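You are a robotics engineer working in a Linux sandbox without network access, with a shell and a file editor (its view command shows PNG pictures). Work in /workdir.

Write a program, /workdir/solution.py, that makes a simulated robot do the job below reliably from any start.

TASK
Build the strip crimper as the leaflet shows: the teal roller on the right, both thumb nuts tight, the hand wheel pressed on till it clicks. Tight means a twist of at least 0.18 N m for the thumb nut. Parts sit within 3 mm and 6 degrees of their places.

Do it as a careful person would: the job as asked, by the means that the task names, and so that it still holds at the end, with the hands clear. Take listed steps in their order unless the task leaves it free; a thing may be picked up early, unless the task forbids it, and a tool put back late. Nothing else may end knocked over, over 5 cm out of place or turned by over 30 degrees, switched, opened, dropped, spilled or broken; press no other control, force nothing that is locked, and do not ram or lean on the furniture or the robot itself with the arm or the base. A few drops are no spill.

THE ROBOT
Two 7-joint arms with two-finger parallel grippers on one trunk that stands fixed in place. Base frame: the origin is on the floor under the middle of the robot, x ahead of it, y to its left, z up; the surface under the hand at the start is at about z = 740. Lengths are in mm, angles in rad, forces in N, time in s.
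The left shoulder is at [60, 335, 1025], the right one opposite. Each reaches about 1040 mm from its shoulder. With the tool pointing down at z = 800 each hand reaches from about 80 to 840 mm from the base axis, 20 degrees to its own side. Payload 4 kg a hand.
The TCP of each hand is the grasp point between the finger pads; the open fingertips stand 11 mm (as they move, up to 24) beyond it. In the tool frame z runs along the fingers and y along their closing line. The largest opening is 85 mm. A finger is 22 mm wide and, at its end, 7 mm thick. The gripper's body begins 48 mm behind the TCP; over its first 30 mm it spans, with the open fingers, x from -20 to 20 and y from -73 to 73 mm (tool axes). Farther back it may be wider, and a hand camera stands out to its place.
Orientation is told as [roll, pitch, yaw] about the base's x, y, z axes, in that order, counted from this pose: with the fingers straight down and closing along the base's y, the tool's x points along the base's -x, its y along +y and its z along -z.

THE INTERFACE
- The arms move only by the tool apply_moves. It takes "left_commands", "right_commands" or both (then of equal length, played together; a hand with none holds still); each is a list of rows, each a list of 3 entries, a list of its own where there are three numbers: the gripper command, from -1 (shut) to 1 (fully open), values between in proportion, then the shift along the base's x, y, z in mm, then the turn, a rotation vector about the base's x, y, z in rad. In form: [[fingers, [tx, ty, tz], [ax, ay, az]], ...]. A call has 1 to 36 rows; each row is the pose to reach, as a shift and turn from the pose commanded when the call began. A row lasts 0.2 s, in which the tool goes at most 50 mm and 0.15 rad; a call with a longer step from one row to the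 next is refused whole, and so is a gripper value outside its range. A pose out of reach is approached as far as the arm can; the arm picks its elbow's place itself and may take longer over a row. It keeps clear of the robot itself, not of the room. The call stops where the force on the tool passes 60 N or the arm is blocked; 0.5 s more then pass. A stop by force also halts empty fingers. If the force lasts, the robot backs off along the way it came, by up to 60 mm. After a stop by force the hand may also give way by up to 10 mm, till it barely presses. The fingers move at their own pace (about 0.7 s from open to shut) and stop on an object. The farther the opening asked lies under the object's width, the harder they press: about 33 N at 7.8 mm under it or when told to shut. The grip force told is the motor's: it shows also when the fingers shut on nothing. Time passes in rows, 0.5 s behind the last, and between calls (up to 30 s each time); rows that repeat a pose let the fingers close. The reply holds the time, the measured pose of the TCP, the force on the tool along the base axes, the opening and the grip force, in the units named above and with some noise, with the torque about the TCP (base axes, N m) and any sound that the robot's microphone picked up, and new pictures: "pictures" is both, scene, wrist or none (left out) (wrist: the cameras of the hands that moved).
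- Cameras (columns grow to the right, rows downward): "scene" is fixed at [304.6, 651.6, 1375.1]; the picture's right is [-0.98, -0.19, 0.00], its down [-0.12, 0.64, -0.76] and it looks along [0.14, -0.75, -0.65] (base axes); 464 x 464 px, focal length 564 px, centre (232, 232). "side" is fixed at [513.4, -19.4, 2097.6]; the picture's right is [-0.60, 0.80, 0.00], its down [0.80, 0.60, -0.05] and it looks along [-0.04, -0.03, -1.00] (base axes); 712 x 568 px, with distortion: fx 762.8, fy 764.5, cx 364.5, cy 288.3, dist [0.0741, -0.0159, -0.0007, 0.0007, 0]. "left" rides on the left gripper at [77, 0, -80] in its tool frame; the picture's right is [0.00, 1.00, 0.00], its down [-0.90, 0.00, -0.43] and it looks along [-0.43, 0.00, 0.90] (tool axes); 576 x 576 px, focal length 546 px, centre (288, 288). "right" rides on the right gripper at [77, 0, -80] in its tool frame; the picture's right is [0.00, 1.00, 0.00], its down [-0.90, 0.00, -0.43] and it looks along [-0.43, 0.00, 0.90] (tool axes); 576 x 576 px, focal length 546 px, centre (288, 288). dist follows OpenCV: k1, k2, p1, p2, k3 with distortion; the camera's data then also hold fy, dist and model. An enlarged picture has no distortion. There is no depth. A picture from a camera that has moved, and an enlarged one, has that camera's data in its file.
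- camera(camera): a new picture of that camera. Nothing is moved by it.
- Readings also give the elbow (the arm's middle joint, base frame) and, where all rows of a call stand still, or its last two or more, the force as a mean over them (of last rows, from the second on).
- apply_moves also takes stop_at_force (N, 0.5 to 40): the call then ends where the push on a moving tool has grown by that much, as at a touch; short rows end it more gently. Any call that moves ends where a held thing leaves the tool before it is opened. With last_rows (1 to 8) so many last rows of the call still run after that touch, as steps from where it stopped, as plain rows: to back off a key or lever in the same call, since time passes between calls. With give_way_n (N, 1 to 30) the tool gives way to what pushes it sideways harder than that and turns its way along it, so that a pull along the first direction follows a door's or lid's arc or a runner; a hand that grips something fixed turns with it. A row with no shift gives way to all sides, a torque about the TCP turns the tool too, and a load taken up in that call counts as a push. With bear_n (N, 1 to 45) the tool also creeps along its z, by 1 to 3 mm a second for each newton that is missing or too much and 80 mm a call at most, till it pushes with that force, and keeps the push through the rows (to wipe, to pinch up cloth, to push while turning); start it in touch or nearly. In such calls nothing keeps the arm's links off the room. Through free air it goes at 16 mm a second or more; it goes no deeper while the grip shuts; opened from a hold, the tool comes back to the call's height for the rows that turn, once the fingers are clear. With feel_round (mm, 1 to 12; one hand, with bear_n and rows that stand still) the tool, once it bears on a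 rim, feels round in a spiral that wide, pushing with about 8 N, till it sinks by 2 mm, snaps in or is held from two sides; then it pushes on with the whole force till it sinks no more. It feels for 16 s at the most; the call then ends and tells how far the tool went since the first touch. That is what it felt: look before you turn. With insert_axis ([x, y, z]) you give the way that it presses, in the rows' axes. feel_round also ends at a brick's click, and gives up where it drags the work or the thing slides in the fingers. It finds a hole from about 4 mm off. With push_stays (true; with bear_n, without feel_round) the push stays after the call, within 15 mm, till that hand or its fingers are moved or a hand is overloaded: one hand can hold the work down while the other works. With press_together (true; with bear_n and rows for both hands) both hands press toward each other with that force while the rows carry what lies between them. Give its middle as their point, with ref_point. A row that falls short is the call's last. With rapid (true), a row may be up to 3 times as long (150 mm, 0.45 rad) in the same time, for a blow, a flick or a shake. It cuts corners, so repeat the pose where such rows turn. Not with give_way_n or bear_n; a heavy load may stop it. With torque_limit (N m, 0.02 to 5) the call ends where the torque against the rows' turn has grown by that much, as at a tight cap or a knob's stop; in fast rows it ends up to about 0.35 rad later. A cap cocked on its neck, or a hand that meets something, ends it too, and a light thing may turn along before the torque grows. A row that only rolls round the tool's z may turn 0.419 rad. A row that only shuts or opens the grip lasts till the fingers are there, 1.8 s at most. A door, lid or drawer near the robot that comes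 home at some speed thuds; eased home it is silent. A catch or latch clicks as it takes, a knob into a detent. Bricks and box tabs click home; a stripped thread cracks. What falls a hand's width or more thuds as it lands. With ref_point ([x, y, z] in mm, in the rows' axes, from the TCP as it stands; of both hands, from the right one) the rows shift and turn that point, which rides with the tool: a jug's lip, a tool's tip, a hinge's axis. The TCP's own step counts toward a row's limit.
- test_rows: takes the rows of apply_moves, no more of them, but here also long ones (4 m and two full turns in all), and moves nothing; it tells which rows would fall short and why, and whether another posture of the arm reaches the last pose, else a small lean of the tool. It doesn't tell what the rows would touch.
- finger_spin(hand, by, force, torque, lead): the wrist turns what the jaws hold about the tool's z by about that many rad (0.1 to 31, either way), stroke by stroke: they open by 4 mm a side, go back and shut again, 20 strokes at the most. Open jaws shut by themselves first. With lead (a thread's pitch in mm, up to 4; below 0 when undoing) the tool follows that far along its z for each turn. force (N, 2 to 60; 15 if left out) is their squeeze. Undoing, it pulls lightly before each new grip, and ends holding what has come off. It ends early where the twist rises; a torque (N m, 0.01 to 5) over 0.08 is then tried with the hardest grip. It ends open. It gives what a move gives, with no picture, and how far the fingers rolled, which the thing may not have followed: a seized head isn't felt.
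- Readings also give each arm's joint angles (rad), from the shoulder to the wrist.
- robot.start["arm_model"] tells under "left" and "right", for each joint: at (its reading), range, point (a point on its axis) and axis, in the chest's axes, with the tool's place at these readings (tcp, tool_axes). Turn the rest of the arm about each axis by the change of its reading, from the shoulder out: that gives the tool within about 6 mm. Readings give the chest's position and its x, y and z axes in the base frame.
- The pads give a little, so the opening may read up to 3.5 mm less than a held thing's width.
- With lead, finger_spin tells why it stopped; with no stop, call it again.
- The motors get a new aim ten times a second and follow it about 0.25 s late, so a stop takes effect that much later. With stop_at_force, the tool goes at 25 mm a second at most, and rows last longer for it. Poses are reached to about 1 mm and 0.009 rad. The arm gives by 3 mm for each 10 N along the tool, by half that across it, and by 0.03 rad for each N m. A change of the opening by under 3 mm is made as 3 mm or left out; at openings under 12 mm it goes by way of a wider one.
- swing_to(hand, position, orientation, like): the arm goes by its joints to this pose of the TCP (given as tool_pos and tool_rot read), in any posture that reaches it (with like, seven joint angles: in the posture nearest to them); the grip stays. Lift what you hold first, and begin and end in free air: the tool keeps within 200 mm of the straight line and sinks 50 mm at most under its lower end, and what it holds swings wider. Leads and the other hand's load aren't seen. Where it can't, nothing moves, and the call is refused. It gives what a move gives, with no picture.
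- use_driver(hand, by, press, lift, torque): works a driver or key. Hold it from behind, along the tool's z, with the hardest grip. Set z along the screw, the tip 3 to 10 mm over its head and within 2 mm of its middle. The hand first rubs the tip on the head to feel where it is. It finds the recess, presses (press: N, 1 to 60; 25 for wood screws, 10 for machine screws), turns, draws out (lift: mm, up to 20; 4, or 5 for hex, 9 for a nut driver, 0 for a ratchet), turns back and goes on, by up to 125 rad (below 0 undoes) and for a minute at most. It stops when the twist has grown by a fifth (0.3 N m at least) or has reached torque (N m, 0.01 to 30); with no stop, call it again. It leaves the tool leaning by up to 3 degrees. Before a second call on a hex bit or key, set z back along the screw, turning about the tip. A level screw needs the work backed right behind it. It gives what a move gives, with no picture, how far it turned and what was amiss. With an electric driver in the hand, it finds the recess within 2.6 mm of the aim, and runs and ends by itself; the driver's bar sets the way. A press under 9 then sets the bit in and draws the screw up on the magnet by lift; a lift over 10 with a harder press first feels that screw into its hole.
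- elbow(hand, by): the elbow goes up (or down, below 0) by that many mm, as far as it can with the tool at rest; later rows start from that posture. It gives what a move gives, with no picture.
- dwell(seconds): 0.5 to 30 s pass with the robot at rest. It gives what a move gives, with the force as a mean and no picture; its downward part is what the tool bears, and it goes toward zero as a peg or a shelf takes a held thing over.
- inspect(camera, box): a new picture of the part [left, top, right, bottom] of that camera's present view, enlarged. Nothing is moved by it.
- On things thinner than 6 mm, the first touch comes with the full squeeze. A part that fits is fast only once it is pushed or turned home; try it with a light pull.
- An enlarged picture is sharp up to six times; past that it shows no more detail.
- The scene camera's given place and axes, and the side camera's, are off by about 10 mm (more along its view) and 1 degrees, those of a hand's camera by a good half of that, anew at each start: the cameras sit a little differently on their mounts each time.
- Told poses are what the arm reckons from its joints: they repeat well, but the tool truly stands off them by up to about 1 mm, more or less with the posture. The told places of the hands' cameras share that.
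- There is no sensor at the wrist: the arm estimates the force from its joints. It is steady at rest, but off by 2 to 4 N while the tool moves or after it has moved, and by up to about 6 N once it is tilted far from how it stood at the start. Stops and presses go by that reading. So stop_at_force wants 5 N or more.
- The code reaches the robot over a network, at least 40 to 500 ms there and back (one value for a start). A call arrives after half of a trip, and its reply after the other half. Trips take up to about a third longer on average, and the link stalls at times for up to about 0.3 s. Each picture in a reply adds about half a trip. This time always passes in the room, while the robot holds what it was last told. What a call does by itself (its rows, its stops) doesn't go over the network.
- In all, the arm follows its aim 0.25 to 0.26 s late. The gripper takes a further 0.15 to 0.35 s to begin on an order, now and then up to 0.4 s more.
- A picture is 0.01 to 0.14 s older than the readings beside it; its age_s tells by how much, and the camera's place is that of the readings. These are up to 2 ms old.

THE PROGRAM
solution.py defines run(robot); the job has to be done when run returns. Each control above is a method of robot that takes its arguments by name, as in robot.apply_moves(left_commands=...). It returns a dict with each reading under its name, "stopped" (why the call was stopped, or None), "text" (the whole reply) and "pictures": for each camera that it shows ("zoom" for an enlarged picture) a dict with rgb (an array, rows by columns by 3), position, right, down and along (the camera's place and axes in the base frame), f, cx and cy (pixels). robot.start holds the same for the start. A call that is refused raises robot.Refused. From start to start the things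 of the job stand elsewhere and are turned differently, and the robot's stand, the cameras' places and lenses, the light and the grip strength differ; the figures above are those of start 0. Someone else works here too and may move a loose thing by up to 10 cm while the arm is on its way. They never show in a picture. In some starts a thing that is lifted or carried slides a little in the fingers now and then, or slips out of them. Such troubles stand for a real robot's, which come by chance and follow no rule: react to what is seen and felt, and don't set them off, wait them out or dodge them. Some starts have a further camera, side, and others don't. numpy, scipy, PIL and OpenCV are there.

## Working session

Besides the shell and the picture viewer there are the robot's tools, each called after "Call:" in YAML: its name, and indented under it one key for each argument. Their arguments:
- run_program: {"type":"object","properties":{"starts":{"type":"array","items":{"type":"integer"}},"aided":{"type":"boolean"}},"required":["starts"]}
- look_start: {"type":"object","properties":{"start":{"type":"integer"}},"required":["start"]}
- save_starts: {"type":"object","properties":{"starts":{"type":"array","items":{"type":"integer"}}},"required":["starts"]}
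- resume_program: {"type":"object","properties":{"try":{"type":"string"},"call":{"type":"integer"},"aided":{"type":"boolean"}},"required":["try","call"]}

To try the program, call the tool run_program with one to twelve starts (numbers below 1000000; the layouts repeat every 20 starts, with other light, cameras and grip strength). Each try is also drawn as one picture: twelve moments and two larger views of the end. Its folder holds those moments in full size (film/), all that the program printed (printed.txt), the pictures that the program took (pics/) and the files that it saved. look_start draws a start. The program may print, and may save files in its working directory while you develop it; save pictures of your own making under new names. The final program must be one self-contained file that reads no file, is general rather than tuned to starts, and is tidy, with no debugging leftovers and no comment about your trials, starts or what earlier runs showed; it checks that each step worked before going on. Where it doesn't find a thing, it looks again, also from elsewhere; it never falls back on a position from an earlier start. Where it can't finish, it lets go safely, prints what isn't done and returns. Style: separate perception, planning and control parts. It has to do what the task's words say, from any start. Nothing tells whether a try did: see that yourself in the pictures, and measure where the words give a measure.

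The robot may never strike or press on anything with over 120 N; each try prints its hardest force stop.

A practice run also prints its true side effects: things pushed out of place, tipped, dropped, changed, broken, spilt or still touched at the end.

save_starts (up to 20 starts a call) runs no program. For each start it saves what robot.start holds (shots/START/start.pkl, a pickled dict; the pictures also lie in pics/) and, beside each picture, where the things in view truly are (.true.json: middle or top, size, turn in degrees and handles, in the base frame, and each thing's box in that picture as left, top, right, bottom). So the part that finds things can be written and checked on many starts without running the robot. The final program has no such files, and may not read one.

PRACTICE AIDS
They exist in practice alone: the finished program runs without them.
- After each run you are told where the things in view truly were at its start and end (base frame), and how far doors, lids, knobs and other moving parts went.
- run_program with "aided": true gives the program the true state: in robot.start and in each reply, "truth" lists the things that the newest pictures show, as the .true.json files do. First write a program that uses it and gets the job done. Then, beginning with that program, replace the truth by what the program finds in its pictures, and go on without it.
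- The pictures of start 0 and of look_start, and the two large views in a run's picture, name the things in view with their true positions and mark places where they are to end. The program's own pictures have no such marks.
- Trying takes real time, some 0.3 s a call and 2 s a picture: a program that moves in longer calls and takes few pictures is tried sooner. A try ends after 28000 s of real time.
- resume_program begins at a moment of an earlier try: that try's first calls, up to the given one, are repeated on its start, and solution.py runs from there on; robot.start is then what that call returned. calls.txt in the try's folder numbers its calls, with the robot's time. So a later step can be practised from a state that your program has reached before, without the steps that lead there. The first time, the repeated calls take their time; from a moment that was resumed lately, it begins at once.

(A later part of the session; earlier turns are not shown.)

```bash
cd /workdir; cat src/h_hand.py src/i_rig.py
```

```text
# =============================================================================
# Control: one hand
# =============================================================================

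class Setback(Exception):
    """A step did not work out and has to be tried again."""


class Lost(Setback):
    """Something is not where it was thought to be, so the table has to be looked over."""


class OutOfReach(Setback):
    """The arm did not get to a pose."""


@contextmanager
def shunning(arm, tool):
    """After a setback, later plans prefer tool poses other than this one."""
    try:
        yield
    except Setback as setback:
        arm.failed_poses.append((tool, 30 if isinstance(setback, OutOfReach) else 6))
        raise


class Hand:
    """One arm with its gripper and camera. Its poses are in the frame of its own pictures."""

    def __init__(self, robot, side):
        self.robot, self.side = robot, side
        self.arm = Arm(robot.start['arm_model'][side], np.array(robot.start['chest position']))
        self.offsets = [np.zeros(6)]
        self.fingers, self.held, self.width = 1.0, None, None
        self.clicked = self.fell_short = False
        self.read(robot.start)
        self.aim = self.pose
        self.camera = Camera(inverse(self.reading) @ told_pose(robot.start['pictures'][side]))

    def read(self, reply):
        self.reply = reply
        axes = Rotation.from_euler('xyz', reply[f'{self.side}_tool_rot']).as_matrix() @ DOWN
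        self.reading = frame(reply[f'{self.side}_tool_pos'], axes)
        offset = np.mean(self.offsets[-8:], 0)
        self.pose = shifted(turned(self.reading, offset[3:]), offset[:3])
        self.opening = reply[f'{self.side}_opening']
        self.elbow = np.array(reply[f'{self.side}_elbow'])
        self.joints = reply[f'{self.side}_joint angles']
        self.stopped = reply['stopped']
        self.clicked |= any(line.startswith('heard') and ('snap' in line or 'click' in line)
                            for line in reply['text'].splitlines())

    def call(self, control, **arguments):
        try:
            return getattr(self.robot, control)(**arguments)
        except self.robot.Refused as refusal:
            raise Setback(f'the robot refused a call: {refusal}') from refusal

    @property
    def points(self):
        """Points, in the tool frame, on the hand and on what it holds."""
        opening = 5 * np.ceil(self.opening / 5)
        load = [carry(self.held.pose, self.held.kind.shape.points[::5])] if self.held else []
        return np.vstack([*gripper_points(opening, opening - 5), *load])

    @property
    def roll(self):
        return self.arm.roll_sense * self.joints[6]

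    @property
    def tangled(self):
        """Whether the shoulder or the wrist has flipped over, so that joints run into their limits."""
        return self.fell_short or abs(self.joints[0]) > 2.0 or self.joints[1] < -0.15 or self.joints[5] < 0

    @property
    def safe_height(self):
        return CARRY_HEIGHT if self.held else FREE_HEIGHT

    def load_screens(self):
        return [carry(self.pose, self.held.triangles)] if self.held else []

    def play(self, poses, rest=0, **options):
        """Runs through at most 36 poses in one call; true if nothing stopped it."""
        start, poses = self.aim, [*poses, *[poses[-1]] * rest]
        rows = [[self.fingers, (pose[:3, 3] - start[:3, 3]).tolist(),
                 turn_vector(pose[:3, :3] @ start[:3, :3].T).tolist()] for pose in poses]
        self.read(self.call('apply_moves', **{f'{self.side}_commands': rows}, **options))
        self.aim = poses[-1]
        if 'on the row' in self.reply['text']:
            way = unit(poses[-1][:3, 3] - start[:3, 3])
            self.aim = shifted(poses[-1], way * (way @ (self.pose - poses[-1])[:3, 3]))
        elif self.stopped or 'measured one' in self.reply['text']:
            self.aim = self.pose
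        return not self.stopped

    def follow(self, poses, rest=2):
        """Follows a way through free air, piece by piece, keeping the elbow up."""
        poses, goal = list(poses), poses[-1]
        while poses:
            count = 1
            while count < min(len(poses), 30) and self.drift_to(poses[count]) < 1:
                count += 1
            piece, poses = poses[:count], poses[count:]
            self.play_freely(piece, 0 if poses else rest)
            if not -0.6 < self.arm.swivel(self.pose, self.elbow) < 0.35:
                self.raise_elbow()
        if self.off_aim(1.8, 0.025):
            self.aim = self.pose
            self.play_freely(straight(self.aim, goal, 10), 2)

    def play_freely(self, poses, rest):
        if not self.play(poses, rest):
            raise Setback(f'the {self.side} arm was stopped: {self.stopped}')
        self.check_arrival(18, 0.3)

    def check_arrival(self, distance, angle):
        if self.off_aim(distance, angle):
            self.aim, self.fell_short = self.pose, True
            raise OutOfReach(f'the {self.side} arm fell short')

    def off_aim(self, distance, angle):
        return (np.linalg.norm(deviation(self.aim, self.pose), axis=1) > (distance, angle)).any()

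    def drift_to(self, pose):
        """A measure of how far the elbow may swing on the way to that pose; 1 is enough for one call."""
        swing = turn_vector(pose[:3, :3] @ self.aim[:3, :3].T)
        return abs(swing[2]) / 1.1 + np.hypot(*swing[:2]) / 0.4 + np.linalg.norm((pose - self.aim)[:2, 3]) / 600

    def raise_elbow(self):
        aim = self.aim
        self.read(self.call('elbow', hand=self.side, by=200))
        if self.stopped or 'measured one' in self.reply['text']:
            self.aim = self.pose
            self.play(straight(self.aim, aim, 10), 1)

    def untangle(self):
        """Rises high and swings the arm, joint by joint, back into a plain posture."""
        self.play(straight(self.aim, lifted(self.aim, self.points, SWING_HEIGHT), 20), 1)
        for joints in unwinding(self.joints):
            goal = self.arm.tool_pose(joints)
            with suppress(Setback):
                self.read(self.call('swing_to', hand=self.side, position=goal[:3, 3].tolist(), like=joints.tolist(),
                                    orientation=Rotation.from_matrix(goal[:3, :3] @ DOWN).as_euler('xyz').tolist()))
        self.aim, self.fell_short = self.pose, False

    def allowing_for_lag(self, goal):
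        """The aim that brings the tool to the goal if it stays as far off its aim as it is now."""
        shift, swing = deviation(self.aim, self.pose)
        return shifted(turned(goal, swing), np.clip(shift, -2, 2))

    def feel(self, goal, pace=1.0, force=6):
        """Goes straight toward the goal; true if it got there without a touch."""
        poses = straight(self.aim, goal, pace)
        for piece in np.array_split(poses, len(poses) // 34 + 1):
            if not self.play(piece, 1, stop_at_force=force):
                return False
            if 'out of reach' in self.reply['text']:
                self.check_arrival(3, 0.05)
        return True

    def feel_round(self):
        """Bears down lightly and feels round in a small spiral until the held part sinks."""
        self.play([self.aim], 2, bear_n=10, feel_round=2.5, insert_axis=[0, 0, -1])
        self.aim = self.pose

    def spin(self, by, torque):
        """Turns a nut by strokes, following its thread; gives the turns made and whether the torque was reached."""
        self.read(self.call('finger_spin', hand=self.side, by=by, force=15, torque=torque, lead=float(np.sign(by))))
        self.aim, self.fingers = self.pose, float(np.interp(self.opening, OPENINGS, FINGER_COMMANDS))
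        return self.reply['fingers rolled'] / (2 * np.pi), 'torque asked for' in (self.stopped or '')

    def set_opening(self, width):
        self.fingers = float(np.interp(width, OPENINGS, FINGER_COMMANDS))
        self.play([self.aim], 2)

    def take(self, part, width):
        """Shuts the fingers on a part, given in the tool frame; true if they stop at its width."""
        self.set_opening(0)
        self.held, self.width = part, width
        return self.holds()

    def holds(self):
        if self.held and not -4.5 < self.opening - self.width < 2.5:
            self.held = None
        return self.held is not None

    def let_go(self):
        self.set_opening(self.width + 7)
        self.held = None

    def look(self, point=None, size=None):
        """A picture of the whole view, or of `size` mm round a point."""
        if point is None:
            reply = self.call('camera', camera=self.side)
            data = reply['pictures'][self.side]
        else:
            lens = self.robot.start['pictures'][self.side]
            width = len(lens['rgb'])
            local = carry(inverse(self.pose @ self.camera.mount), point)
            half = np.clip(lens['f'] * size / local[2], width / 6, width) / 2
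            middle = np.clip((lens['cx'], lens['cy']) + lens['f'] * local[:2] / local[2], half, width - half)
            reply = self.call('inspect', camera=self.side, box=np.r_[middle - half, middle + half].round().tolist())
            data = reply['pictures']['zoom']
        picture = Picture(data, self.camera)
        self.offsets.append(np.r_[(picture.tool - self.reading)[:3, 3],
                                  turn_vector(picture.tool[:3, :3] @ self.reading[:3, :3].T)])
        self.pose = picture.tool
        picture.screens.append(carry(self.pose, finger_screen(self.opening)))
        return picture
# =============================================================================
# Control: getting about with two arms, and looking round
# =============================================================================

PARKED = (470, 410, 1040), 0.6, 0
SURVEY_VIEWS = (((380, 50, 1090), 0, 0.3), ((520, 50, 1090), 0, 0), ((520, 220, 1090), 0.2, 0),
                ((380, 220, 1090), 0.2, 0.3), ((380, 370, 1090), 0.5, 0.3), ((520, 370, 1090), 0.5, 0))
SURVEY_OFFSETS = np.array([[0, 0, 0], [-25, -45, -40], [-25, 45, -40], [0, 130, 0], [-60, -80, -70]])
SEARCH_ORDER = ('teal roller', 'plate', 'guide', 'wheel', 'yellow roller', 'nut', 'washer', 'spacer', 'pin')


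class Rig:
    """Both arms. One works while the other is parked."""

    def __init__(self, robot, world):
        self.world = world
        self.hands = [Hand(robot, side) for side in ('left', 'right')]
        self.working = min(self.hands, key=lambda hand: abs(hand.pose[1, 3]))

    @property
    def holder(self):
        return next((hand for hand in self.hands if hand.held), None)

    @property
    def clicked(self):
        return any(hand.clicked for hand in self.hands)

    def forget_clicks(self):
        for hand in self.hands:
            hand.clicked = False

    def rise(self, hand):
        goal = lifted(hand.aim, hand.points, hand.safe_height)
        if goal[2, 3] > hand.aim[2, 3] + 1:
            hand.follow(straight(hand.aim, goal, 8 if hand.held else 15), 1)

    def travel(self, hand, goal):
        """Goes at a safe height to the goal, or to the place above it, with the other hand out of the way."""
        if hand is not self.working:
            self.park(self.working)
            self.working = hand
        self.rise(hand)
        if hand.tangled:
            hand.untangle()
        points, height = hand.points, hand.safe_height
        hand.follow(route(hand.arm, self.world.relief(), hand.aim, hand.roll, lifted(goal, points, height),
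                          points, height, 25 if hand.held else 38))

    def park(self, hand):
        self.working = hand
        self.travel(hand, station(hand.arm, *PARKED))


class Scout:
    """Uses the hand cameras to keep the world up to date."""

    def __init__(self, rig, world):
        self.rig, self.world = rig, world
        self.surveys = 0
        self.unaligned = list(rig.hands)
        self.old_spots, self.empty_spots = [], []

    def calibrate(self):
        """Measures how each hand's camera sits on its mount, looking at the fingers against three backgrounds."""
        for hand in sorted(self.rig.hands, key=lambda hand: hand is self.rig.working):
            self.rig.park(hand)
            told_mounts, fits = [], []
            for tool, opening in zip(thirds_of_a_turn(hand.arm, hand.aim[:3, 3]), (60, 45, 68)):
                self.rig.travel(hand, tool)
                hand.set_opening(opening)
                picture = hand.look(carry(hand.pose, (0, 0, 4)), opening + 50)
                told_mounts.append(inverse(hand.reading) @ picture.tool @ hand.camera.told_mount)
                fits.append(measure_mount(picture, hand.opening))
            mount, score = max(fits, key=lambda fit: fit[1])
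            if score < 0.5:
                raise Setback(f'the {hand.side} camera does not show the fingers clearly')
            hand.camera.told_mount, hand.camera.mount = mean_pose(told_mounts), mount
            hand.offsets.clear()
            hand.look()
            self.rig.park(hand)

    def survey(self):
        """Looks over the whole table, each time from other places, and measures the parts not yet known."""
        offset = SURVEY_OFFSETS[self.surveys % len(SURVEY_OFFSETS)]
        self.surveys += 1
        pictures = []
        for hand in sorted(self.rig.hands, key=lambda hand: hand is not self.rig.working):
            self.open_wide(hand)
            own = []
            for place, yaw, pitch in SURVEY_VIEWS:
                self.rig.travel(hand, station(hand.arm, place + offset, yaw, pitch))
                own.append(hand.look())
                own[-1].screens += hand.load_screens()
            if hand.camera.tint is None:
                hand.camera.tint = table_tint(own)
            pictures += own
        self.map_table(pictures)
        for hand in sorted(self.unaligned, key=lambda hand: hand is not self.rig.working):
            self.align_camera(hand)
            self.map_table(pictures)
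        self.take_stock(pictures)

    def align_camera(self, hand):
        """Refines the camera's mount by looking down at a nearby fixture from three sides."""
        world = self.world
        for name in sorted(('roller board', 'frame board', 'base'),
                           key=lambda name: np.linalg.norm(world.fixtures[name][:3, 3] - hand.arm.shoulder))[:2]:
            pose, pictures = world.fixtures[name], []
            for tool in thirds_of_a_turn(hand.arm, np.r_[pose[:2, 3], TABLE + 280]):
                self.rig.travel(hand, tool)
                pictures.append(hand.look())
            if refine_mount(pictures, SHAPES[name], pose, world.screens(pose[:3, 3], 120)):
                break
        self.unaligned.remove(hand)

    def open_wide(self, hand):
        if not hand.held and hand.opening < 80:
            self.rig.rise(hand)
            hand.set_opening(85)

    def map_table(self, pictures):
        world, known = self.world, [part.triangles for part in self.world.parts()]
        found = {name: settle_flat(pictures, SHAPES[name], [pose], known) for name, pose in world.fixtures.items()}
        if found.get('leaflet', [0])[0] < 0.5:
            for picture in pictures:
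                picture.masks = colour_masks(picture)
            found['leaflet'] = find_leaflet(pictures)
        for picture in pictures:
            picture.masks = colour_masks(picture, [Thing('leaflet', found['leaflet'][1]).triangles])
        if len(found) == 1 or min(score for score, _ in found.values()) < 0.5:
            for name, fit in find_slabs(pictures, [part.triangles for part in world.built.values()]).items():
                found[name] = max(found.get(name, fit), fit, key=lambda fit: fit[0])
        for name, (score, pose) in found.items():
            if score < (0.45 if name == 'base' else 0.35):
                raise Setback(f'the {name} was not found')
        for name, (_, pose) in found.items():
            if name not in world.fixtures or np.linalg.norm((pose - world.fixtures[name])[:2, 3]) > 8:
                world.loose = []
            world.fixtures[name] = pose
        world.bare_table = find_bare_table(pictures)

    def take_stock(self, pictures):
        world = self.world
        for part in list(world.loose):
            showing = [picture for picture in pictures if picture.shows(part.place)]
            if len(showing) > 1 and colour_share(showing, part.kind, part.pose, []) < 0.09:
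                self.forget(part)
        for name in SEARCH_ORDER:
            missing = self.missing(name)
            if missing <= 0:
                continue
            places = sightings(pictures, KINDS[name], world.parts(), world.relief())
            places += [(0.25, spot) for other, spot in self.old_spots if other == name][-1:]
            if name == 'pin':
                places = with_holes(places, carry(world.fixtures['roller board'], HOLDER_PLACES))
            places.sort(key=lambda place: -place[0] * self.trust(name, place[1]))
            for _, spot in places[:missing + 4]:
                if self.missing(name) and not world.near(name, spot, 9) and not self.examine(KINDS[name], spot):
                    self.doubt(KINDS[name], spot)

    def forget(self, part):
        """Takes a part off the list of those lying about; should it go missing, its old place is worth a look."""
        self.world.loose.remove(part)
        self.old_spots.append((part.name, part.place))

    def doubt(self, kind, spot):
        """Notes that no such part is there, so that other places are tried sooner."""
        self.empty_spots.append((kind.name, spot))

    def trust(self, name, spot):
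        return 0.45 ** sum(other == name and np.linalg.norm(spot - where) < 12 for other, where in self.empty_spots)

    def missing(self, name):
        """How many parts of that name are not accounted for."""
        known = [*self.world.parts(), *(hand.held for hand in self.rig.hands if hand.held)]
        return sum(seat.kind.name == name for seat in STEPS) - sum(part.name == name for part in known)

    def close_views(self, spot, size):
        """Enlarged pictures of a spot from two sides."""
        hands = [hand for hand in self.rig.hands if not hand.held]
        hand = min(hands, key=lambda hand: np.linalg.norm(spot - hand.arm.shoulder) - 60 * (hand is self.rig.working))
        self.open_wide(hand)
        pictures, rays = [], []
        for slant in (0.33, 0.65):
            pose, ray = viewpoint(hand.arm, self.world.relief(), spot, hand.aim, slant, rays)
            if pose is None:
                return []
            self.rig.travel(hand, pose)
            pictures.append(hand.look(spot, size))
            rays.append(ray)
        return pictures

    def examine(self, kind, spot):
        """Measures a part near that spot and notes it as loose; None if there is none."""
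        world, pictures = self.world, self.close_views(spot, view_size(kind))
        if not pictures:
            return None
        share, pose = measure_part(pictures, kind, spot, world.screens(spot, 15), world.relief())
        if share < SURE or world.near(kind.name, pose[:3, 3], 4):
            return None
        world.loose.append(Thing(kind.name, settled(kind, pose)))
        return world.loose[-1]

    def locate_base(self, pictures, **options):
        world = self.world
        share, pose = measure_base(pictures, world.base, [part.triangles for part in world.parts()], **options)
        if share < 0.45:
            raise Lost('the base is no longer where it was')
        world.fixtures['base'] = pose
```

```bash
cd /workdir; cat src/j_handling.py src/k_job.py; cat dev/lg.sh
```

```text
# =============================================================================
# Control: picking parts up and setting them down
# =============================================================================

DEAR_GRIP, REGRIP_COST = 20, 15


class Handler:
    def __init__(self, rig, scout, world):
        self.rig, self.scout, self.world = rig, scout, world

    def plans(self, seat, parts, direct):
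        """For each of the parts and each hand, the best grip to build it in directly or else to set it down anew."""
        world = self.world
        extra = 0 if direct else REGRIP_COST * (1 + len(world.set_downs))
        for part, hand in product(parts, self.rig.hands):
            relief = world.relief(part)
            if direct:
                grip = best_grip(hand.arm, relief, part, seat_targets(world, seat), seat.kind.lean)
            else:
                grip = best_grip(hand.arm, relief, part, table_targets(world, relief, hand.arm, part.kind, part.place))
            if grip:
                yield grip.cost + extra + 0.5 * (hand is not self.rig.working), hand, part, grip

    def fetch(self, seat):
        """Picks up a part for the seat; one that lies on the crimper goes first."""
        world = self.world
        parts = [part for part in world.loose if part.kind is seat.kind]
        if not parts:
            raise Lost(f'no {seat.kind.name} was found')
        in_the_way = [part for part in parts if (abs(carry(inverse(world.base), part.place)[:2]) < (90, 65)).all()]
        for choice in (in_the_way, parts):
            plans = list(self.plans(seat, choice, direct=True))
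            if all(cost > DEAR_GRIP for cost, *_ in plans):
                plans += self.plans(seat, choice, direct=False)
            if plans:
                _, hand, part, grip = min(plans, key=lambda plan: plan[0])
                with shunning(hand.arm, part.pose @ grip.pose):
                    self.pick(hand, part, grip)
                return
        for part in parts:
            self.scout.forget(part)
        raise Lost(f'the {seat.kind.name} cannot be gripped where it lies')

    def approach(self, hand, part, grip):
        """Brings the open fingers just short of the part, looking twice on the way; gives the part's pose."""
        kind, relief, pictures = part.kind, self.world.relief(part), []
        pose = shifted(part.pose, (relief.resting(part) - part.pose)[:3, 3] / 2)
        screens = self.world.screens(part.place, 40, part)
        goal = pose @ grip.pose
        nearest = carry(inverse(grip.pose), kind.shape.points)[:, 2].min()
        standoff = (nearest - fingertip(grip.opening) - 8) * goal[:3, 2]
        self.rig.travel(hand, shifted(goal, standoff + 45 * Z))
        hand.set_opening(grip.opening)
        for nearer in (False, True):
            if nearer and not hand.feel(shifted(pose @ grip.pose, standoff), 5, 10):
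                raise Setback(f'something is in the way of the {kind.name}')
            pictures.append(hand.look(pose[:3, 3], view_size(kind) * 0.8))
            share, pose = confirm_part(pictures, kind, pose, screens, relief)
            if share < 0.33 or np.linalg.norm(pose[:3, 3] - part.place) > 8:
                self.scout.forget(part)
                raise Lost(f'the {kind.name} is no longer where it was')
        return pose

    def pick(self, hand, part, grip):
        kind, pose = part.kind, self.approach(hand, part, grip)
        self.scout.forget(part)
        goal = pose @ grip.pose
        grazing = self.world.relief().gaps(carry(goal, gripper_points(grip.opening, grip.width)[0]), 0).min() < 2.3
        aim = hand.allowing_for_lag(goal)
        if not hand.feel(shifted(aim, 2.5 * grazing * Z), 2) or grazing and not hand.feel(shifted(aim, -8 * Z)):
            hand.play([shifted(hand.aim, max(1.2, (aim - hand.aim)[2, 3] - 3) * Z)], 1)
        elif grazing:
            hand.play([aim], 1)
        if np.linalg.norm((hand.pose - goal)[:3, 3]) > 4.5:
            raise Lost(f'the fingers met something beside the {kind.name}')
        held = inverse(upended(kind, inverse(pose) @ hand.pose))
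        held[1, 3] = 0
        if not hand.take(Thing(kind.name, held), grip.width):
            raise Lost(f'the fingers missed the {kind.name}')
        self.scout.doubt(kind, part.place)
        self.rig.rise(hand)
        self.check_hold(hand)

    def check_hold(self, hand):
        """Measures how the part sits between the fingers; gives the picture."""
        kind = hand.held.kind
        if not hand.holds():
            raise Lost(f'the {kind.name} slipped out of the fingers')
        picture = hand.look(carry(hand.pose, hand.held.place), view_size(kind) * 0.8)
        share, pose = measure_held(picture, kind, hand.held.pose)
        if share > 0.3:
            hand.held.pose = pose
        return picture

    def target_for(self, hand, targets):
        return best_target(hand.arm, self.world.relief(), inverse(hand.held.pose), hand.width, targets)[1]

    def set_down(self, hand):
        """Sets the held part on a free spot, and measures it there."""
        kind, world = hand.held.kind, self.world
        target = self.target_for(hand, table_targets(world, world.relief(), hand.arm, kind, hand.pose[:3, 3]))
        if target is None:
            raise Setback(f'there is no place to set the {kind.name} down')
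        with shunning(hand.arm, target @ inverse(hand.held.pose)):
            self.rig.travel(hand, target @ inverse(hand.held.pose))
            self.check_hold(hand)
            goal = target @ inverse(hand.held.pose)
            if not hand.feel(shifted(goal, 6 * Z), 4, 8):
                raise Setback(f'the spot for the {kind.name} is not free')
        hand.feel(hand.allowing_for_lag(shifted(goal, -9 * Z)), 0.7, 5)
        hand.let_go()
        world.set_downs.append(target[:3, 3])
        if not self.scout.examine(kind, target[:3, 3]):
            raise Lost(f'the {kind.name} is not where it was set down')
# =============================================================================
# Control: the job
# =============================================================================

ATTEMPTS = 12
TIGHT_TORQUE, FINAL_TORQUE = 0.21, 0.29
PRESS_FORCES = (30, 39)
FAILED_FITS = (ValueError, IndexError, cv2.error)  # raised where a picture shows nothing to fit


class Job:
    def __init__(self, robot):
        self.world = World()
        self.rig = Rig(robot, self.world)
        self.scout = Scout(self.rig, self.world)
        self.handler = Handler(self.rig, self.scout, self.world)
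        self.to_do = list(STEPS)
        self.stale = True

    # ------------------------------------------------------------- putting a part on its seat

    def bring(self, seat):
        """Gets a part onto its seat, setting it down and gripping it anew as often as that takes."""
        for _ in range(7):
            if not self.rig.holder:
                if self.adopt(seat):
                    return
                self.handler.fetch(seat)
            hand = self.rig.holder
            fit = angle_between(hand.held.pose[:3, 2], -Z) < seat.kind.lean + 0.35
            target = self.handler.target_for(hand, seat_targets(self.world, seat, 2.5)) if fit else None
            if target is None:
                self.handler.set_down(hand)
                continue
            with shunning(hand.arm, target @ inverse(hand.held.pose)):
                if self.mount(hand, seat, heading((inverse(self.world.base) @ target)[:, 0])):
                    return
        raise Setback(f'no good grip on the {seat.kind.name} was found')

    def mount(self, hand, seat, spin):
        """Lowers the held part onto its seat and lets go; false if it has shifted too much for the plan."""
        depth, planned = seat.mouth - seat.floor, hand.held.pose
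        low_enough, deepest = seat.catch + seat.slack + 1.5, seat.catch - seat.push / 2

        def tool_at(rise):
            return shifted(self.world.home(seat, spin) @ inverse(hand.held.pose), rise * Z)

        def rise_left():
            return (hand.pose - tool_at(0))[2, 3]

        def views():
            pictures = [self.handler.check_hold(hand), hand.look()]
            for picture in pictures:
                picture.screens += hand.load_screens()
            return pictures

        self.rig.forget_clicks()
        self.rig.travel(hand, tool_at(depth + 10))
        far = views()[1:]
        self.scout.locate_base(far)
        if (np.linalg.norm(deviation(hand.held.pose, planned), axis=1) > (5, 0.15)).any():
            return False
        for attempt in range(3):
            hand.feel(tool_at(depth + 7), 4, 10)
            hand.play([hand.aim], 1)
            self.scout.locate_base(far + views(), reaches=(1.5, 0.8, 0.5, 0.3))
            hand.play(straight(hand.aim, hand.allowing_for_lag(tool_at(depth + 2.5)), 1.5), 2)
            hand.feel(hand.allowing_for_lag(tool_at(deepest)), force=seat.push)
            if hand.holds() and rise_left() > low_enough:
                hand.feel_round()
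                hand.feel(shifted(hand.aim, min(-1, deepest - rise_left()) * Z), force=seat.push)
            if not hand.holds() or rise_left() < low_enough:
                break
            hand.follow(straight(hand.aim, shifted(hand.aim, (depth + 12 - rise_left()) * Z), 3))
            if seat.kind.name == 'teal roller':
                spin += (-1) ** attempt * (attempt + 1) * TOOTH_PITCH / 5
        else:
            self.handler.set_down(hand)
            raise Setback(f'the {seat.label} does not go home')
        hand.let_go()
        self.verify(hand, seat, spin)
        return True

    def verify(self, hand, seat, spin=0.0):
        """Checks in pictures that a part sits on its seat, and notes it as built in."""
        world, kind = self.world, seat.kind
        world.built.pop(seat.label, None)
        self.rig.rise(hand)
        hand.set_opening(max(hand.opening, 60))
        home = world.home(seat, spin)
        spot, size = home[:3, 3], max(100, view_size(kind))
        pictures = [hand.look(spot, size)]
        for second_look in (False, True):
            if second_look:
                pictures = self.scout.close_views(spot, size) or pictures
                self.scout.locate_base([self.rig.working.look()])
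                home = world.home(seat, spin)
            share, pose = measure_built(pictures, kind, home, world.screens(spot, 40), {0, 4, seat.catch})
            if share > SURE and self.note_built(seat, pose):
                return
        if not self.scout.examine(kind, spot) or not self.adopt(seat):
            raise Lost(f'the {seat.label} is not on its seat')

    def note_built(self, seat, pose):
        """Notes a part in that pose as built in, if it is on the seat."""
        kind, local = seat.kind, inverse(self.world.base) @ pose
        if kind.reversible and local[2, 2] < 0:
            local = local @ frame(axes=turn(np.pi * X))
        offset, spin = (local - seat.pose())[:3, 3], heading(local[:, 0])
        highest = 10 if seat.catch else 2
        if (np.hypot(*offset[:2]) > 3.5 or not -2.5 < offset[2] < highest or angle_between(local[:3, 2], Z) > 0.09
                or kind.period >= np.pi and abs(wrap(spin, kind.period)) > 0.09):
            return False
        self.world.built[seat.label] = Thing(kind.name, seat.pose(spin, offset[2] if seat.catch else 0))
        return True

    def adopt(self, seat):
        """Counts a loose part as built in if it already sits on the seat."""
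        for part in self.world.loose:
            if part.kind is seat.kind and self.note_built(seat, part.pose):
                self.world.loose.remove(part)
                return True
        return False

    # ------------------------------------------------------------- making a part fast

    def rise_of(self, seat):
        return (self.world.built[seat.label].pose - seat.pose())[2, 3]

    def stand_over(self, seat, height, opening):
        """Brings a hand over a seated part; gives it, and its pose with the fingertips at that height of the part."""
        def spot():
            return carry(self.world.home(seat), (0, 0, self.rise_of(seat) + height + fingertip(opening)))

        relief = self.world.relief()
        plans = [(*best_station(hand.arm, relief, spot() + 12 * Z, hand.aim, opening), hand) for hand in self.rig.hands]
        _, tool, hand = min(plans, key=lambda plan: plan[0] + 2 * (plan[2] is not self.rig.working))
        self.rig.travel(hand, shifted(tool, 15 * Z))
        self.scout.locate_base([hand.look()])
        hand.set_opening(opening)
        return hand, hand.allowing_for_lag(frame(spot(), tool[:3, :3]))

    def screw_on(self, seat):
        hand, goal = self.stand_over(seat, -1, 36)
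        if not hand.feel(goal, 2):
            raise Setback(f'the fingers met something beside the {seat.label}')
        tight, rise, turns = False, self.rise_of(seat), 0
        for _ in range(6):
            more, tight = hand.spin(2 * np.pi * np.clip(rise + 2 - turns, 1, 4), TIGHT_TORQUE)
            turns += more
            if tight or turns > rise + 3:
                break
            if hand.opening < 30:
                hand.set_opening(36)
            hand.feel(shifted(hand.aim, ((goal - hand.aim)[2, 3] - min(turns, rise)) * Z))
        if tight and turns < rise - 3.5:  # it binds before it is down
            hand.spin(-5, FINAL_TORQUE)
            tight = False
        elif tight:
            hand.spin(1, FINAL_TORQUE)
        hand.set_opening(36)
        self.verify(hand, seat)
        if not tight or self.rise_of(seat) > 3.2:
            raise Setback(f'the {seat.label} is not screwed tight')

    def press_on(self, seat):
        hand, goal = self.stand_over(seat, seat.kind.height / 2, 0)
        hand.feel(shifted(goal, 3 * Z), 2)
        for force in PRESS_FORCES:
            if not self.rig.clicked:
                hand.feel(shifted(goal, -(self.rise_of(seat) + 16) * Z), 0.9, force)
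                hand.follow(straight(hand.aim, shifted(goal, 5 * Z), 3))
        self.verify(hand, seat)
        if self.rise_of(seat) > (2.5 if self.rig.clicked else 0.5):
            raise Setback(f'the {seat.label} has not clicked home')

    # ------------------------------------------------------------- the whole

    def persist(self, label, action, *arguments):
        """Repeats an action until it works, looking round again after anything was lost."""
        for attempt in range(ATTEMPTS):
            try:
                if attempt:
                    self.get_clear()
                return action(*arguments)
            except (Setback, *FAILED_FITS) as setback:
                print(f'{label}: {setback}')
                self.stale |= isinstance(setback, Lost) or attempt % 2 == 1
        raise Setback(f'giving up on the {label}')

    def get_clear(self):
        hand = self.rig.working
        hand.play([hand.aim], 3)
        if not hand.holds():
            hand.set_opening(min(85, max(hand.opening + 5, 14)))
        self.rig.rise(hand)

    def do_step(self, seat):
        if self.stale or self.scout.missing(seat.kind.name):
            self.scout.survey()
            self.stale = False
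        if seat.label not in self.world.built:
            self.bring(seat)
        if seat.kind.name == 'nut':
            self.screw_on(seat)
        elif seat.kind.name == 'wheel':
            self.press_on(seat)

    def build(self):
        while self.to_do:
            self.persist(self.to_do[0].label, self.do_step, self.to_do[0])
            self.to_do.pop(0)
            self.world.set_downs.clear()

    def finish(self):
        """Sets down what is still held and takes the hands clear."""
        if self.rig.holder:
            self.handler.set_down(self.rig.holder)
        self.rig.park(self.rig.working)


def run(robot):
    job = Job(robot)
    with suppress(Setback):
        job.persist('cameras', job.scout.calibrate)
        job.build()
    with suppress(Setback):
        job.persist('way out', job.finish)
    print('Not done: ' + ', '.join(seat.label for seat in job.to_do) if job.to_do else 'The crimper is built.')
#!/bin/bash
# usage: lg.sh run_dir from_pattern nlines
sed -e 's/stopped in row \([0-9]*\) ([a-z]* hand): the force on the tool changed[^|]*|/F@\1 |/' -e 's/apply_moves //' -e "s/{'stop_at_force': \([0-9]*\)}/saf\1/" -e 's/ | \[\] / /' -e 's/  */ /g' /workdir/runs/$1/log.txt | grep -A${3:-40} -m1 -- "$2" | cut -c1-${4:-260}
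```

```bash
cd /workdir; bash dev/lg.sh 033_start5000 "^\[385 " 175 230 | cut -c1-230 | head -190
```

```text
[385 700s] d080 confirm guide 0.15 [ -9.4 -14.4 0. -0. 0.1 0.2] ERR [-108. -17.4 -0.5] truetilt 90
[385 700s] PRINT near strip guide: the guide is no longer where it was
[388 706s] ===== near strip guide rss 335
[425 753s] SURVEY s081
[425 753s] fixtures [('leaflet', [639.0, -29.0], -94), ('roller board', [441.0, 233.0], -94), ('frame board', [451.0, -282.0], -90), ('base', [446.0, 2.0], -101)]
[425 753s] sightings guide [(0.83, 606, 377)]
[430 763s] d082 part guide 0.71 [608.7 378.7 745.5] tilt 90.3 ERR [-0.3 -2.3 -0.5] truetilt 90
[430 763s] pick left guide [609. 379. 745.] cost 9.4 open 37 yaw,tilt (1.97, array([-0.72, -0.31, 0. ]))
[436 774s] d083 confirm guide 0.80 [ 0.2 -0.1 0. -0. -0. -0.1] ERR [-0.1 -2.4 -0.3] truetilt 90
[438 778s] d084 confirm guide 0.84 [-0. -0. 0.1 -0. -0. -0.2] ERR [-0.1 -2.4 -0.3] truetilt 90
[440 784s] saf6 | F@8 F [1.1, 1.0, 0.8] T [0.17, 0.1, -0.3] P [599.9, 402.3, 763.3] w 38.1
[442 786s] take True 23.9 24
[444 789s] d085 held guide 0.80 [ 4.1 0.1 29.9] d [ 0.1 0.1 -0.1 0. 0.1 0.1] ERR [ 0.2 -1.4 -0.2] truetilt 90 
[444 789s] target (array([411., 10., 767.]), np.float64(0.1))
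[453 802s] {} | | ["left hand out of reach, approached as far as the arm can: row 4 (row 4: the arm would meet the robot's body; short by 4.0 mm and 0.035 rad)"] F [1.3, -1.8, -1.9] T [0.55, 0.13, 0.04] P [414.0, 29.0, 873.2] w 23
[454 803s] {} | | ["left hand out of reach, approached as far as the arm can: row 1 (row 1: the arm would meet the robot's body; short by 11.0 mm and 0.105 rad)"] F [1.3, -1.8, -1.9] T [0.54, 0.12, 0.04] P [414.2, 29.2, 873.3] w 2
[454 803s] PRINT near strip guide: the left arm fell short
[455 805s] ===== near strip guide rss 360
[465 822s] elbow {'hand': 'left', 'by': 200} | | ['left hand out of reach, approached as far as the arm can: row 1'] F [0.2, -1.0, -0.1] T [0.22, 0.05, -0.19] P [436.4, 116.5, 1110.7] w 23.9
[467 825s] elbow {'hand': 'left', 'by': 200} | | ['left hand out of reach, approached as far as the arm can: row 1'] F [-0.6, 1.1, 0.9] T [-0.24, -0.26, -0.03] P [370.7, 100.5, 1062.0] w 23.9
[469 827s] elbow {'hand': 'left', 'by': 200} | | ['left hand out of reach, approached as far as the arm can: row 1'] F [0.0, -1.6, -0.7] T [0.14, -0.14, -0.25] P [354.6, 97.8, 1050.2] w 23.9
[480 844s] elbow {'hand': 'left', 'by': 200} | | ['left hand out of reach, approached as far as the arm can: row 1'] F [1.6, -1.5, 0.0] T [0.38, 0.22, -0.16] P [545.6, 136.7, 1112.8] w 23.9
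[482 847s] elbow {'hand': 'left', 'by': 200} | | ['left hand out of reach, approached as far as the arm can: row 1'] F [0.8, 0.3, -0.4] T [-0.01, 0.27, -0.04] P [508.0, 106.0, 1065.2] w 23.9
[484 849s] elbow {'hand': 'left', 'by': 200} | | ['left hand out of reach, approached as far as the arm can: row 1'] F [0.3, -1.2, 0.5] T [0.17, 0.11, -0.12] P [494.8, 97.1, 1049.4] w 23.9
[496 866s] elbow {'hand': 'left', 'by': 200} | | ['left hand out of reach, approached as far as the arm can: row 1'] F [0.8, -1.4, 0.3] T [0.19, 0.2, -0.11] P [495.5, 265.2, 1050.0] w 23.9
[505 879s] {} | | ['left hand out of reach, approached as far as the arm can: row 2 (row 2: joint 1, 5 at its end (1 is at the shoulder); short by 22.0 mm and 0.105 rad)'] F [1.0, -1.3, -1.0] T [0.2, 0.18, 0.06] P [539.4, 275.9, 1
[505 879s] PRINT near strip guide: the left arm fell short
[506 880s] ===== near strip guide rss 360
[517 897s] elbow {'hand': 'left', 'by': 200} | | ['left hand out of reach, approached as far as the arm can: row 1'] F [-0.1, -1.4, 1.2] T [0.33, -0.09, -0.14] P [414.4, 184.8, 1115.6] w 23.9
[528 914s] elbow {'hand': 'left', 'by': 200} | | ['left hand out of reach, approached as far as the arm can: row 1'] F [0.7, -1.3, 0.1] T [0.38, 0.32, -0.11] P [569.2, 211.7, 1155.0] w 23.9
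[530 917s] elbow {'hand': 'left', 'by': 200} | | ['left hand out of reach, approached as far as the arm can: row 1'] F [2.1, -1.5, 0.5] T [0.09, 0.19, -0.09] P [532.3, 188.3, 1105.9] w 23.9
[532 919s] elbow {'hand': 'left', 'by': 200} | | ['left hand out of reach, approached as far as the arm can: row 1'] F [0.7, -0.6, -0.3] T [0.23, 0.15, -0.3] P [520.0, 181.1, 1089.4] w 23.9
[544 937s] {} | | ['left hand out of reach, approached as far as the arm can: row 3 (row 3: joint 1, 3, 5 at its end (1 is at the shoulder); short by 4.0 mm and 0.07 rad)'] F [0.3, -2.4, -0.7] T [0.26, 0.12, 0.27] P [627.1, 319.1,
[548 941s] {} | | ['left hand out of reach, approached as far as the arm can: row 1 (row 1: joint 5, 7 at its end (1 is at the shoulder); short by 5.0 mm and 0.105 rad)'] F [0.2, -2.0, -0.9] T [0.31, -0.07, 0.06] P [603.6, 327.6, 
[548 941s] PRINT near strip guide: the left arm fell short
[549 943s] ===== near strip guide rss 360
[561 959s] elbow {'hand': 'left', 'by': 200} | | ['left hand out of reach, approached as far as the arm can: row 1'] F [1.2, -0.5, -0.7] T [0.27, 0.05, -0.12] P [503.6, 63.0, 1144.6] w 23.9
[562 960s] {} | | ['left hand out of reach, approached as far as the arm can: row 4 (row 4: joint 1 at its end (1 is at the shoulder); short by 9.0 mm and 0.052 rad)'] F [-0.2, 0.2, -0.3] T [0.09, -0.13, -0.05] P [462.4, 34.8, 111
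[563 961s] elbow {'hand': 'left', 'by': 200} | | ['left hand out of reach, approached as far as the arm can: row 1'] F [-0.1, -0.1, -0.1] T [0.13, -0.11, -0.04] P [462.5, 34.9, 1115.2] w 23.9
[564 962s] {} | | ['left hand out of reach, approached as far as the arm can: row 1 (row 1: joint 1 at its end (1 is at the shoulder); short by 9.0 mm and 0.052 rad)'] F [-0.6, -0.8, 0.3] T [0.26, -0.08, -0.15] P [455.6, 32.6, 111
[564 962s] PRINT near strip guide: the left arm fell short
[565 963s] ===== near strip guide rss 360
[576 982s] {} | | ['left hand out of reach, approached as far as the arm can: row 1 (row 1: joint 5, 7 at its end (1 is at the shoulder); short by 4.0 mm and 0.035 rad)'] F [1.1, -1.3, -0.5] T [0.05, 0.18, -0.02] P [597.4, 198.2, 
[576 982s] PRINT near strip guide: the left arm fell short
[577 983s] ===== near strip guide rss 360
[588 999s] elbow {'hand': 'left', 'by': 200} | | ['left hand out of reach, approached as far as the arm can: row 1'] F [0.1, -1.4, -0.2] T [0.34, 0.24, -0.06] P [550.9, 120.9, 1183.9] w 23.9
[590 1001s] elbow {'hand': 'left', 'by': 200} | | ['left hand out of reach, approached as far as the arm can: row 1'] F [1.4, -0.9, -0.6] T [0.26, 0.03, -0.11] P [510.4, 85.1, 1154.9] w 23.9
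[592 1004s] elbow {'hand': 'left', 'by': 200} | | ['left hand out of reach, approached as far as the arm can: row 1'] F [2.3, -0.4, 0.5] T [0.16, 0.46, -0.09] P [467.1, 55.5, 1124.6] w 23.9
[593 1005s] {} | | ['left hand out of reach, approached as far as the arm can: row 2 (row 2: joint 1 at its end (1 is at the shoulder); short by 8.0 mm and 0.052 rad)'] F [0.5, 0.0, 1.4] T [0.03, 0.1, -0.16] P [450.2, 45.8, 1113.3
[593 1005s] PRINT near strip guide: the left arm fell short
[594 1006s] ===== near strip guide rss 360
[605 1024s] elbow {'hand': 'left', 'by': 200} | | ['left hand out of reach, approached as far as the arm can: row 1'] F [0.8, -1.0, 0.8] T [0.21, -0.04, -0.11] P [463.2, 125.8, 1129.8] w 23.9
[607 1027s] elbow {'hand': 'left', 'by': 200} | | ['left hand out of reach, approached as far as the arm can: row 1'] F [-0.7, -0.6, 0.2] T [0.02, -0.14, -0.16] P [417.0, 108.6, 1094.4] w 23.9
[609 1029s] elbow {'hand': 'left', 'by': 200} | | ['left hand out of reach, approached as far as the arm can: row 1'] F [-0.8, 1.7, 1.5] T [-0.11, -0.19, -0.03] P [370.9, 97.7, 1059.8] w 23.9
[611 1032s] elbow {'hand': 'left', 'by': 200} | | ['left hand out of reach, approached as far as the arm can: row 1'] F [0.0, 0.5, 0.4] T [-0.09, -0.2, -0.02] P [356.0, 95.3, 1048.6] w 23.9
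[623 1049s] elbow {'hand': 'left', 'by': 200} | | ['left hand out of reach, approached as far as the arm can: row 1'] F [-0.1, -0.7, 0.2] T [0.23, 0.16, -0.24] P [545.6, 136.0, 1113.4] w 23.9
[625 1051s] elbow {'hand': 'left', 'by': 200} | | ['left hand out of reach, approached as far as the arm can: row 1'] F [0.1, -0.3, -0.3] T [0.04, -0.03, -0.1] P [507.9, 105.6, 1066.5] w 23.9
[627 1053s] elbow {'hand': 'left', 'by': 200} | | ['left hand out of reach, approached as far as the arm can: row 1'] F [0.9, 1.2, 0.8] T [-0.03, -0.05, -0.01] P [494.6, 95.9, 1050.7] w 23.9
[639 1073s] elbow {'hand': 'left', 'by': 200} | | ['left hand out of reach, approached as far as the arm can: row 1'] F [-0.1, 0.8, -0.1] T [-0.12, -0.05, -0.12] P [494.7, 267.4, 1048.9] w 23.9
[648 1086s] {} | | ['left hand out of reach, approached as far as the arm can: row 2 (row 2: joint 1, 5 at its end (1 is at the shoulder); short by 22.0 mm and 0.105 rad)'] F [1.3, -2.3, -0.5] T [0.41, 0.39, 0.21] P [540.2, 275.8,
[648 1086s] PRINT near strip guide: the left arm fell short
[649 1087s] ===== near strip guide rss 360
[660 1104s] elbow {'hand': 'left', 'by': 200} | | ['left hand out of reach, approached as far as the arm can: row 1'] F [-0.6, -0.9, 0.4] T [0.18, 0.03, -0.23] P [414.4, 184.4, 1115.8] w 23.9
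[671 1121s] elbow {'hand': 'left', 'by': 200} | | ['left hand out of reach, approached as far as the arm can: row 1'] F [-0.3, -0.6, 0.0] T [0.0, 0.08, -0.03] P [568.6, 211.9, 1156.1] w 23.9
[673 1124s] elbow {'hand': 'left', 'by': 200} | | ['left hand out of reach, approached as far as the arm can: row 1'] F [-0.5, -1.4, 0.8] T [0.01, -0.13, -0.29] P [532.3, 189.0, 1107.1] w 23.9
[675 1126s] elbow {'hand': 'left', 'by': 200} | | ['left hand out of reach, approached as far as the arm can: row 1'] F [-1.6, 0.3, 0.1] T [0.01, -0.26, -0.26] P [519.7, 182.1, 1090.8] w 23.9
[683 1144s] {} | | ['left hand out of reach, approached as far as the arm can: row 1 (row 1: joint 1, 3, 5 at its end (1 is at the shoulder); short by 13.0 mm and 0.07 rad)'] F [-0.7, -2.2, -1.6] T [0.42, -0.16, 0.12] P [623.6, 32
[683 1144s] PRINT near strip guide: the left arm fell short
[684 1146s] ===== near strip guide rss 360
[693 1159s] elbow {'hand': 'left', 'by': 200} | | ['left hand out of reach, approached as far as the arm can: row 1'] F [0.2, -1.8, 0.2] T [0.37, 0.0, -0.02] P [495.0, 57.9, 1140.1] w 23.9
[694 1161s] {} | | ['left hand out of reach, approached as far as the arm can: row 3 (row 3: joint 1 at its end (1 is at the shoulder); short by 21.0 mm and 0.052 rad)'] F [0.9, -0.1, 1.0] T [0.16, 0.08, -0.08] P [463.5, 35.3, 111
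[694 1161s] PRINT near strip guide: the left arm fell short
[695 1162s] ===== near strip guide rss 360
[704 1178s] elbow {'hand': 'left', 'by': 200} | | ['left hand out of reach, approached as far as the arm can: row 1'] F [0.4, -0.3, -0.3] T [0.13, -0.01, -0.19] P [518.7, 122.4, 1181.8] w 23.9
[706 1180s] elbow {'hand': 'left', 'by': 200} | | ['left hand out of reach, approached as far as the arm can: row 1'] F [1.2, -0.6, 0.0] T [0.1, 0.12, -0.13] P [458.3, 83.6, 1141.6] w 23.9
[708 1183s] elbow {'hand': 'left', 'by': 200} | | ['left hand out of reach, approached as far as the arm can: row 1'] F [-1.1, 2.3, -0.6] T [-0.18, -0.16, 0.01] P [396.4, 57.9, 1100.9] w 23.9
[709 1183s] {} | | ['left hand out of reach, approached as far as the arm can: row 1 (row 1: joint 1 at its end (1 is at the shoulder); short by 20.0 mm and 0.087 rad)'] F [-0.8, 2.2, -0.6] T [-0.16, -0.11, 0.0] P [396.4, 57.9, 11
[709 1183s] PRINT near strip guide: the left arm fell short
[710 1185s] ===== near strip guide rss 360
[719 1200s] elbow {'hand': 'left', 'by': 200} | | ['left hand out of reach, approached as far as the arm can: row 1'] F [0.5, -1.8, -0.4] T [0.22, 0.08, -0.2] P [528.7, 101.9, 1170.7] w 23.9
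[721 1202s] elbow {'hand': 'left', 'by': 200} | | ['left hand out of reach, approached as far as the arm can: row 1'] F [1.1, 0.2, -0.5] T [0.07, 0.1, -0.14] P [468.2, 55.9, 1126.3] w 23.9
[722 1203s] {} | | ['left hand out of reach, approached as far as the arm can: row 2 (row 2: joint 1 at its end (1 is at the shoulder); short by 20.0 mm and 0.07 rad)'] F [1.9, -0.3, -0.6] T [-0.07, 0.23, -0.16] P [451.5, 46.0, 11
[722 1203s] PRINT near strip guide: the left arm fell short
[722 1203s] SET_DOWN
[722 1203s] target (array([426., 174., 766.]), np.float64(0.0))
[732 1221s] d086 held guide 0.76 [ 3.2 -0.1 32.6] d [-0.8 -0.3 2.6 -0. 0.5 0.1] ERR [ 1.8 -1. -1. ] truetilt 1 SLID
[734 1230s] saf5 | F@14 F [-0.3, -3.6, 0.8] T [0.21, 0.08, 0.11] P [410.7, 160.4, 791.2] w 23.9
[752 1262s] d087 part guide 0.76 [424.7 173.5 766.7] tilt 0.2 ERR [-0.3 -1.5 -0.3] truetilt 0
[754 1267s] PRINT Not done: near strip guide, left spacer, right spacer, top plate, left thumb nut, right thumb nut, hand wheel
```

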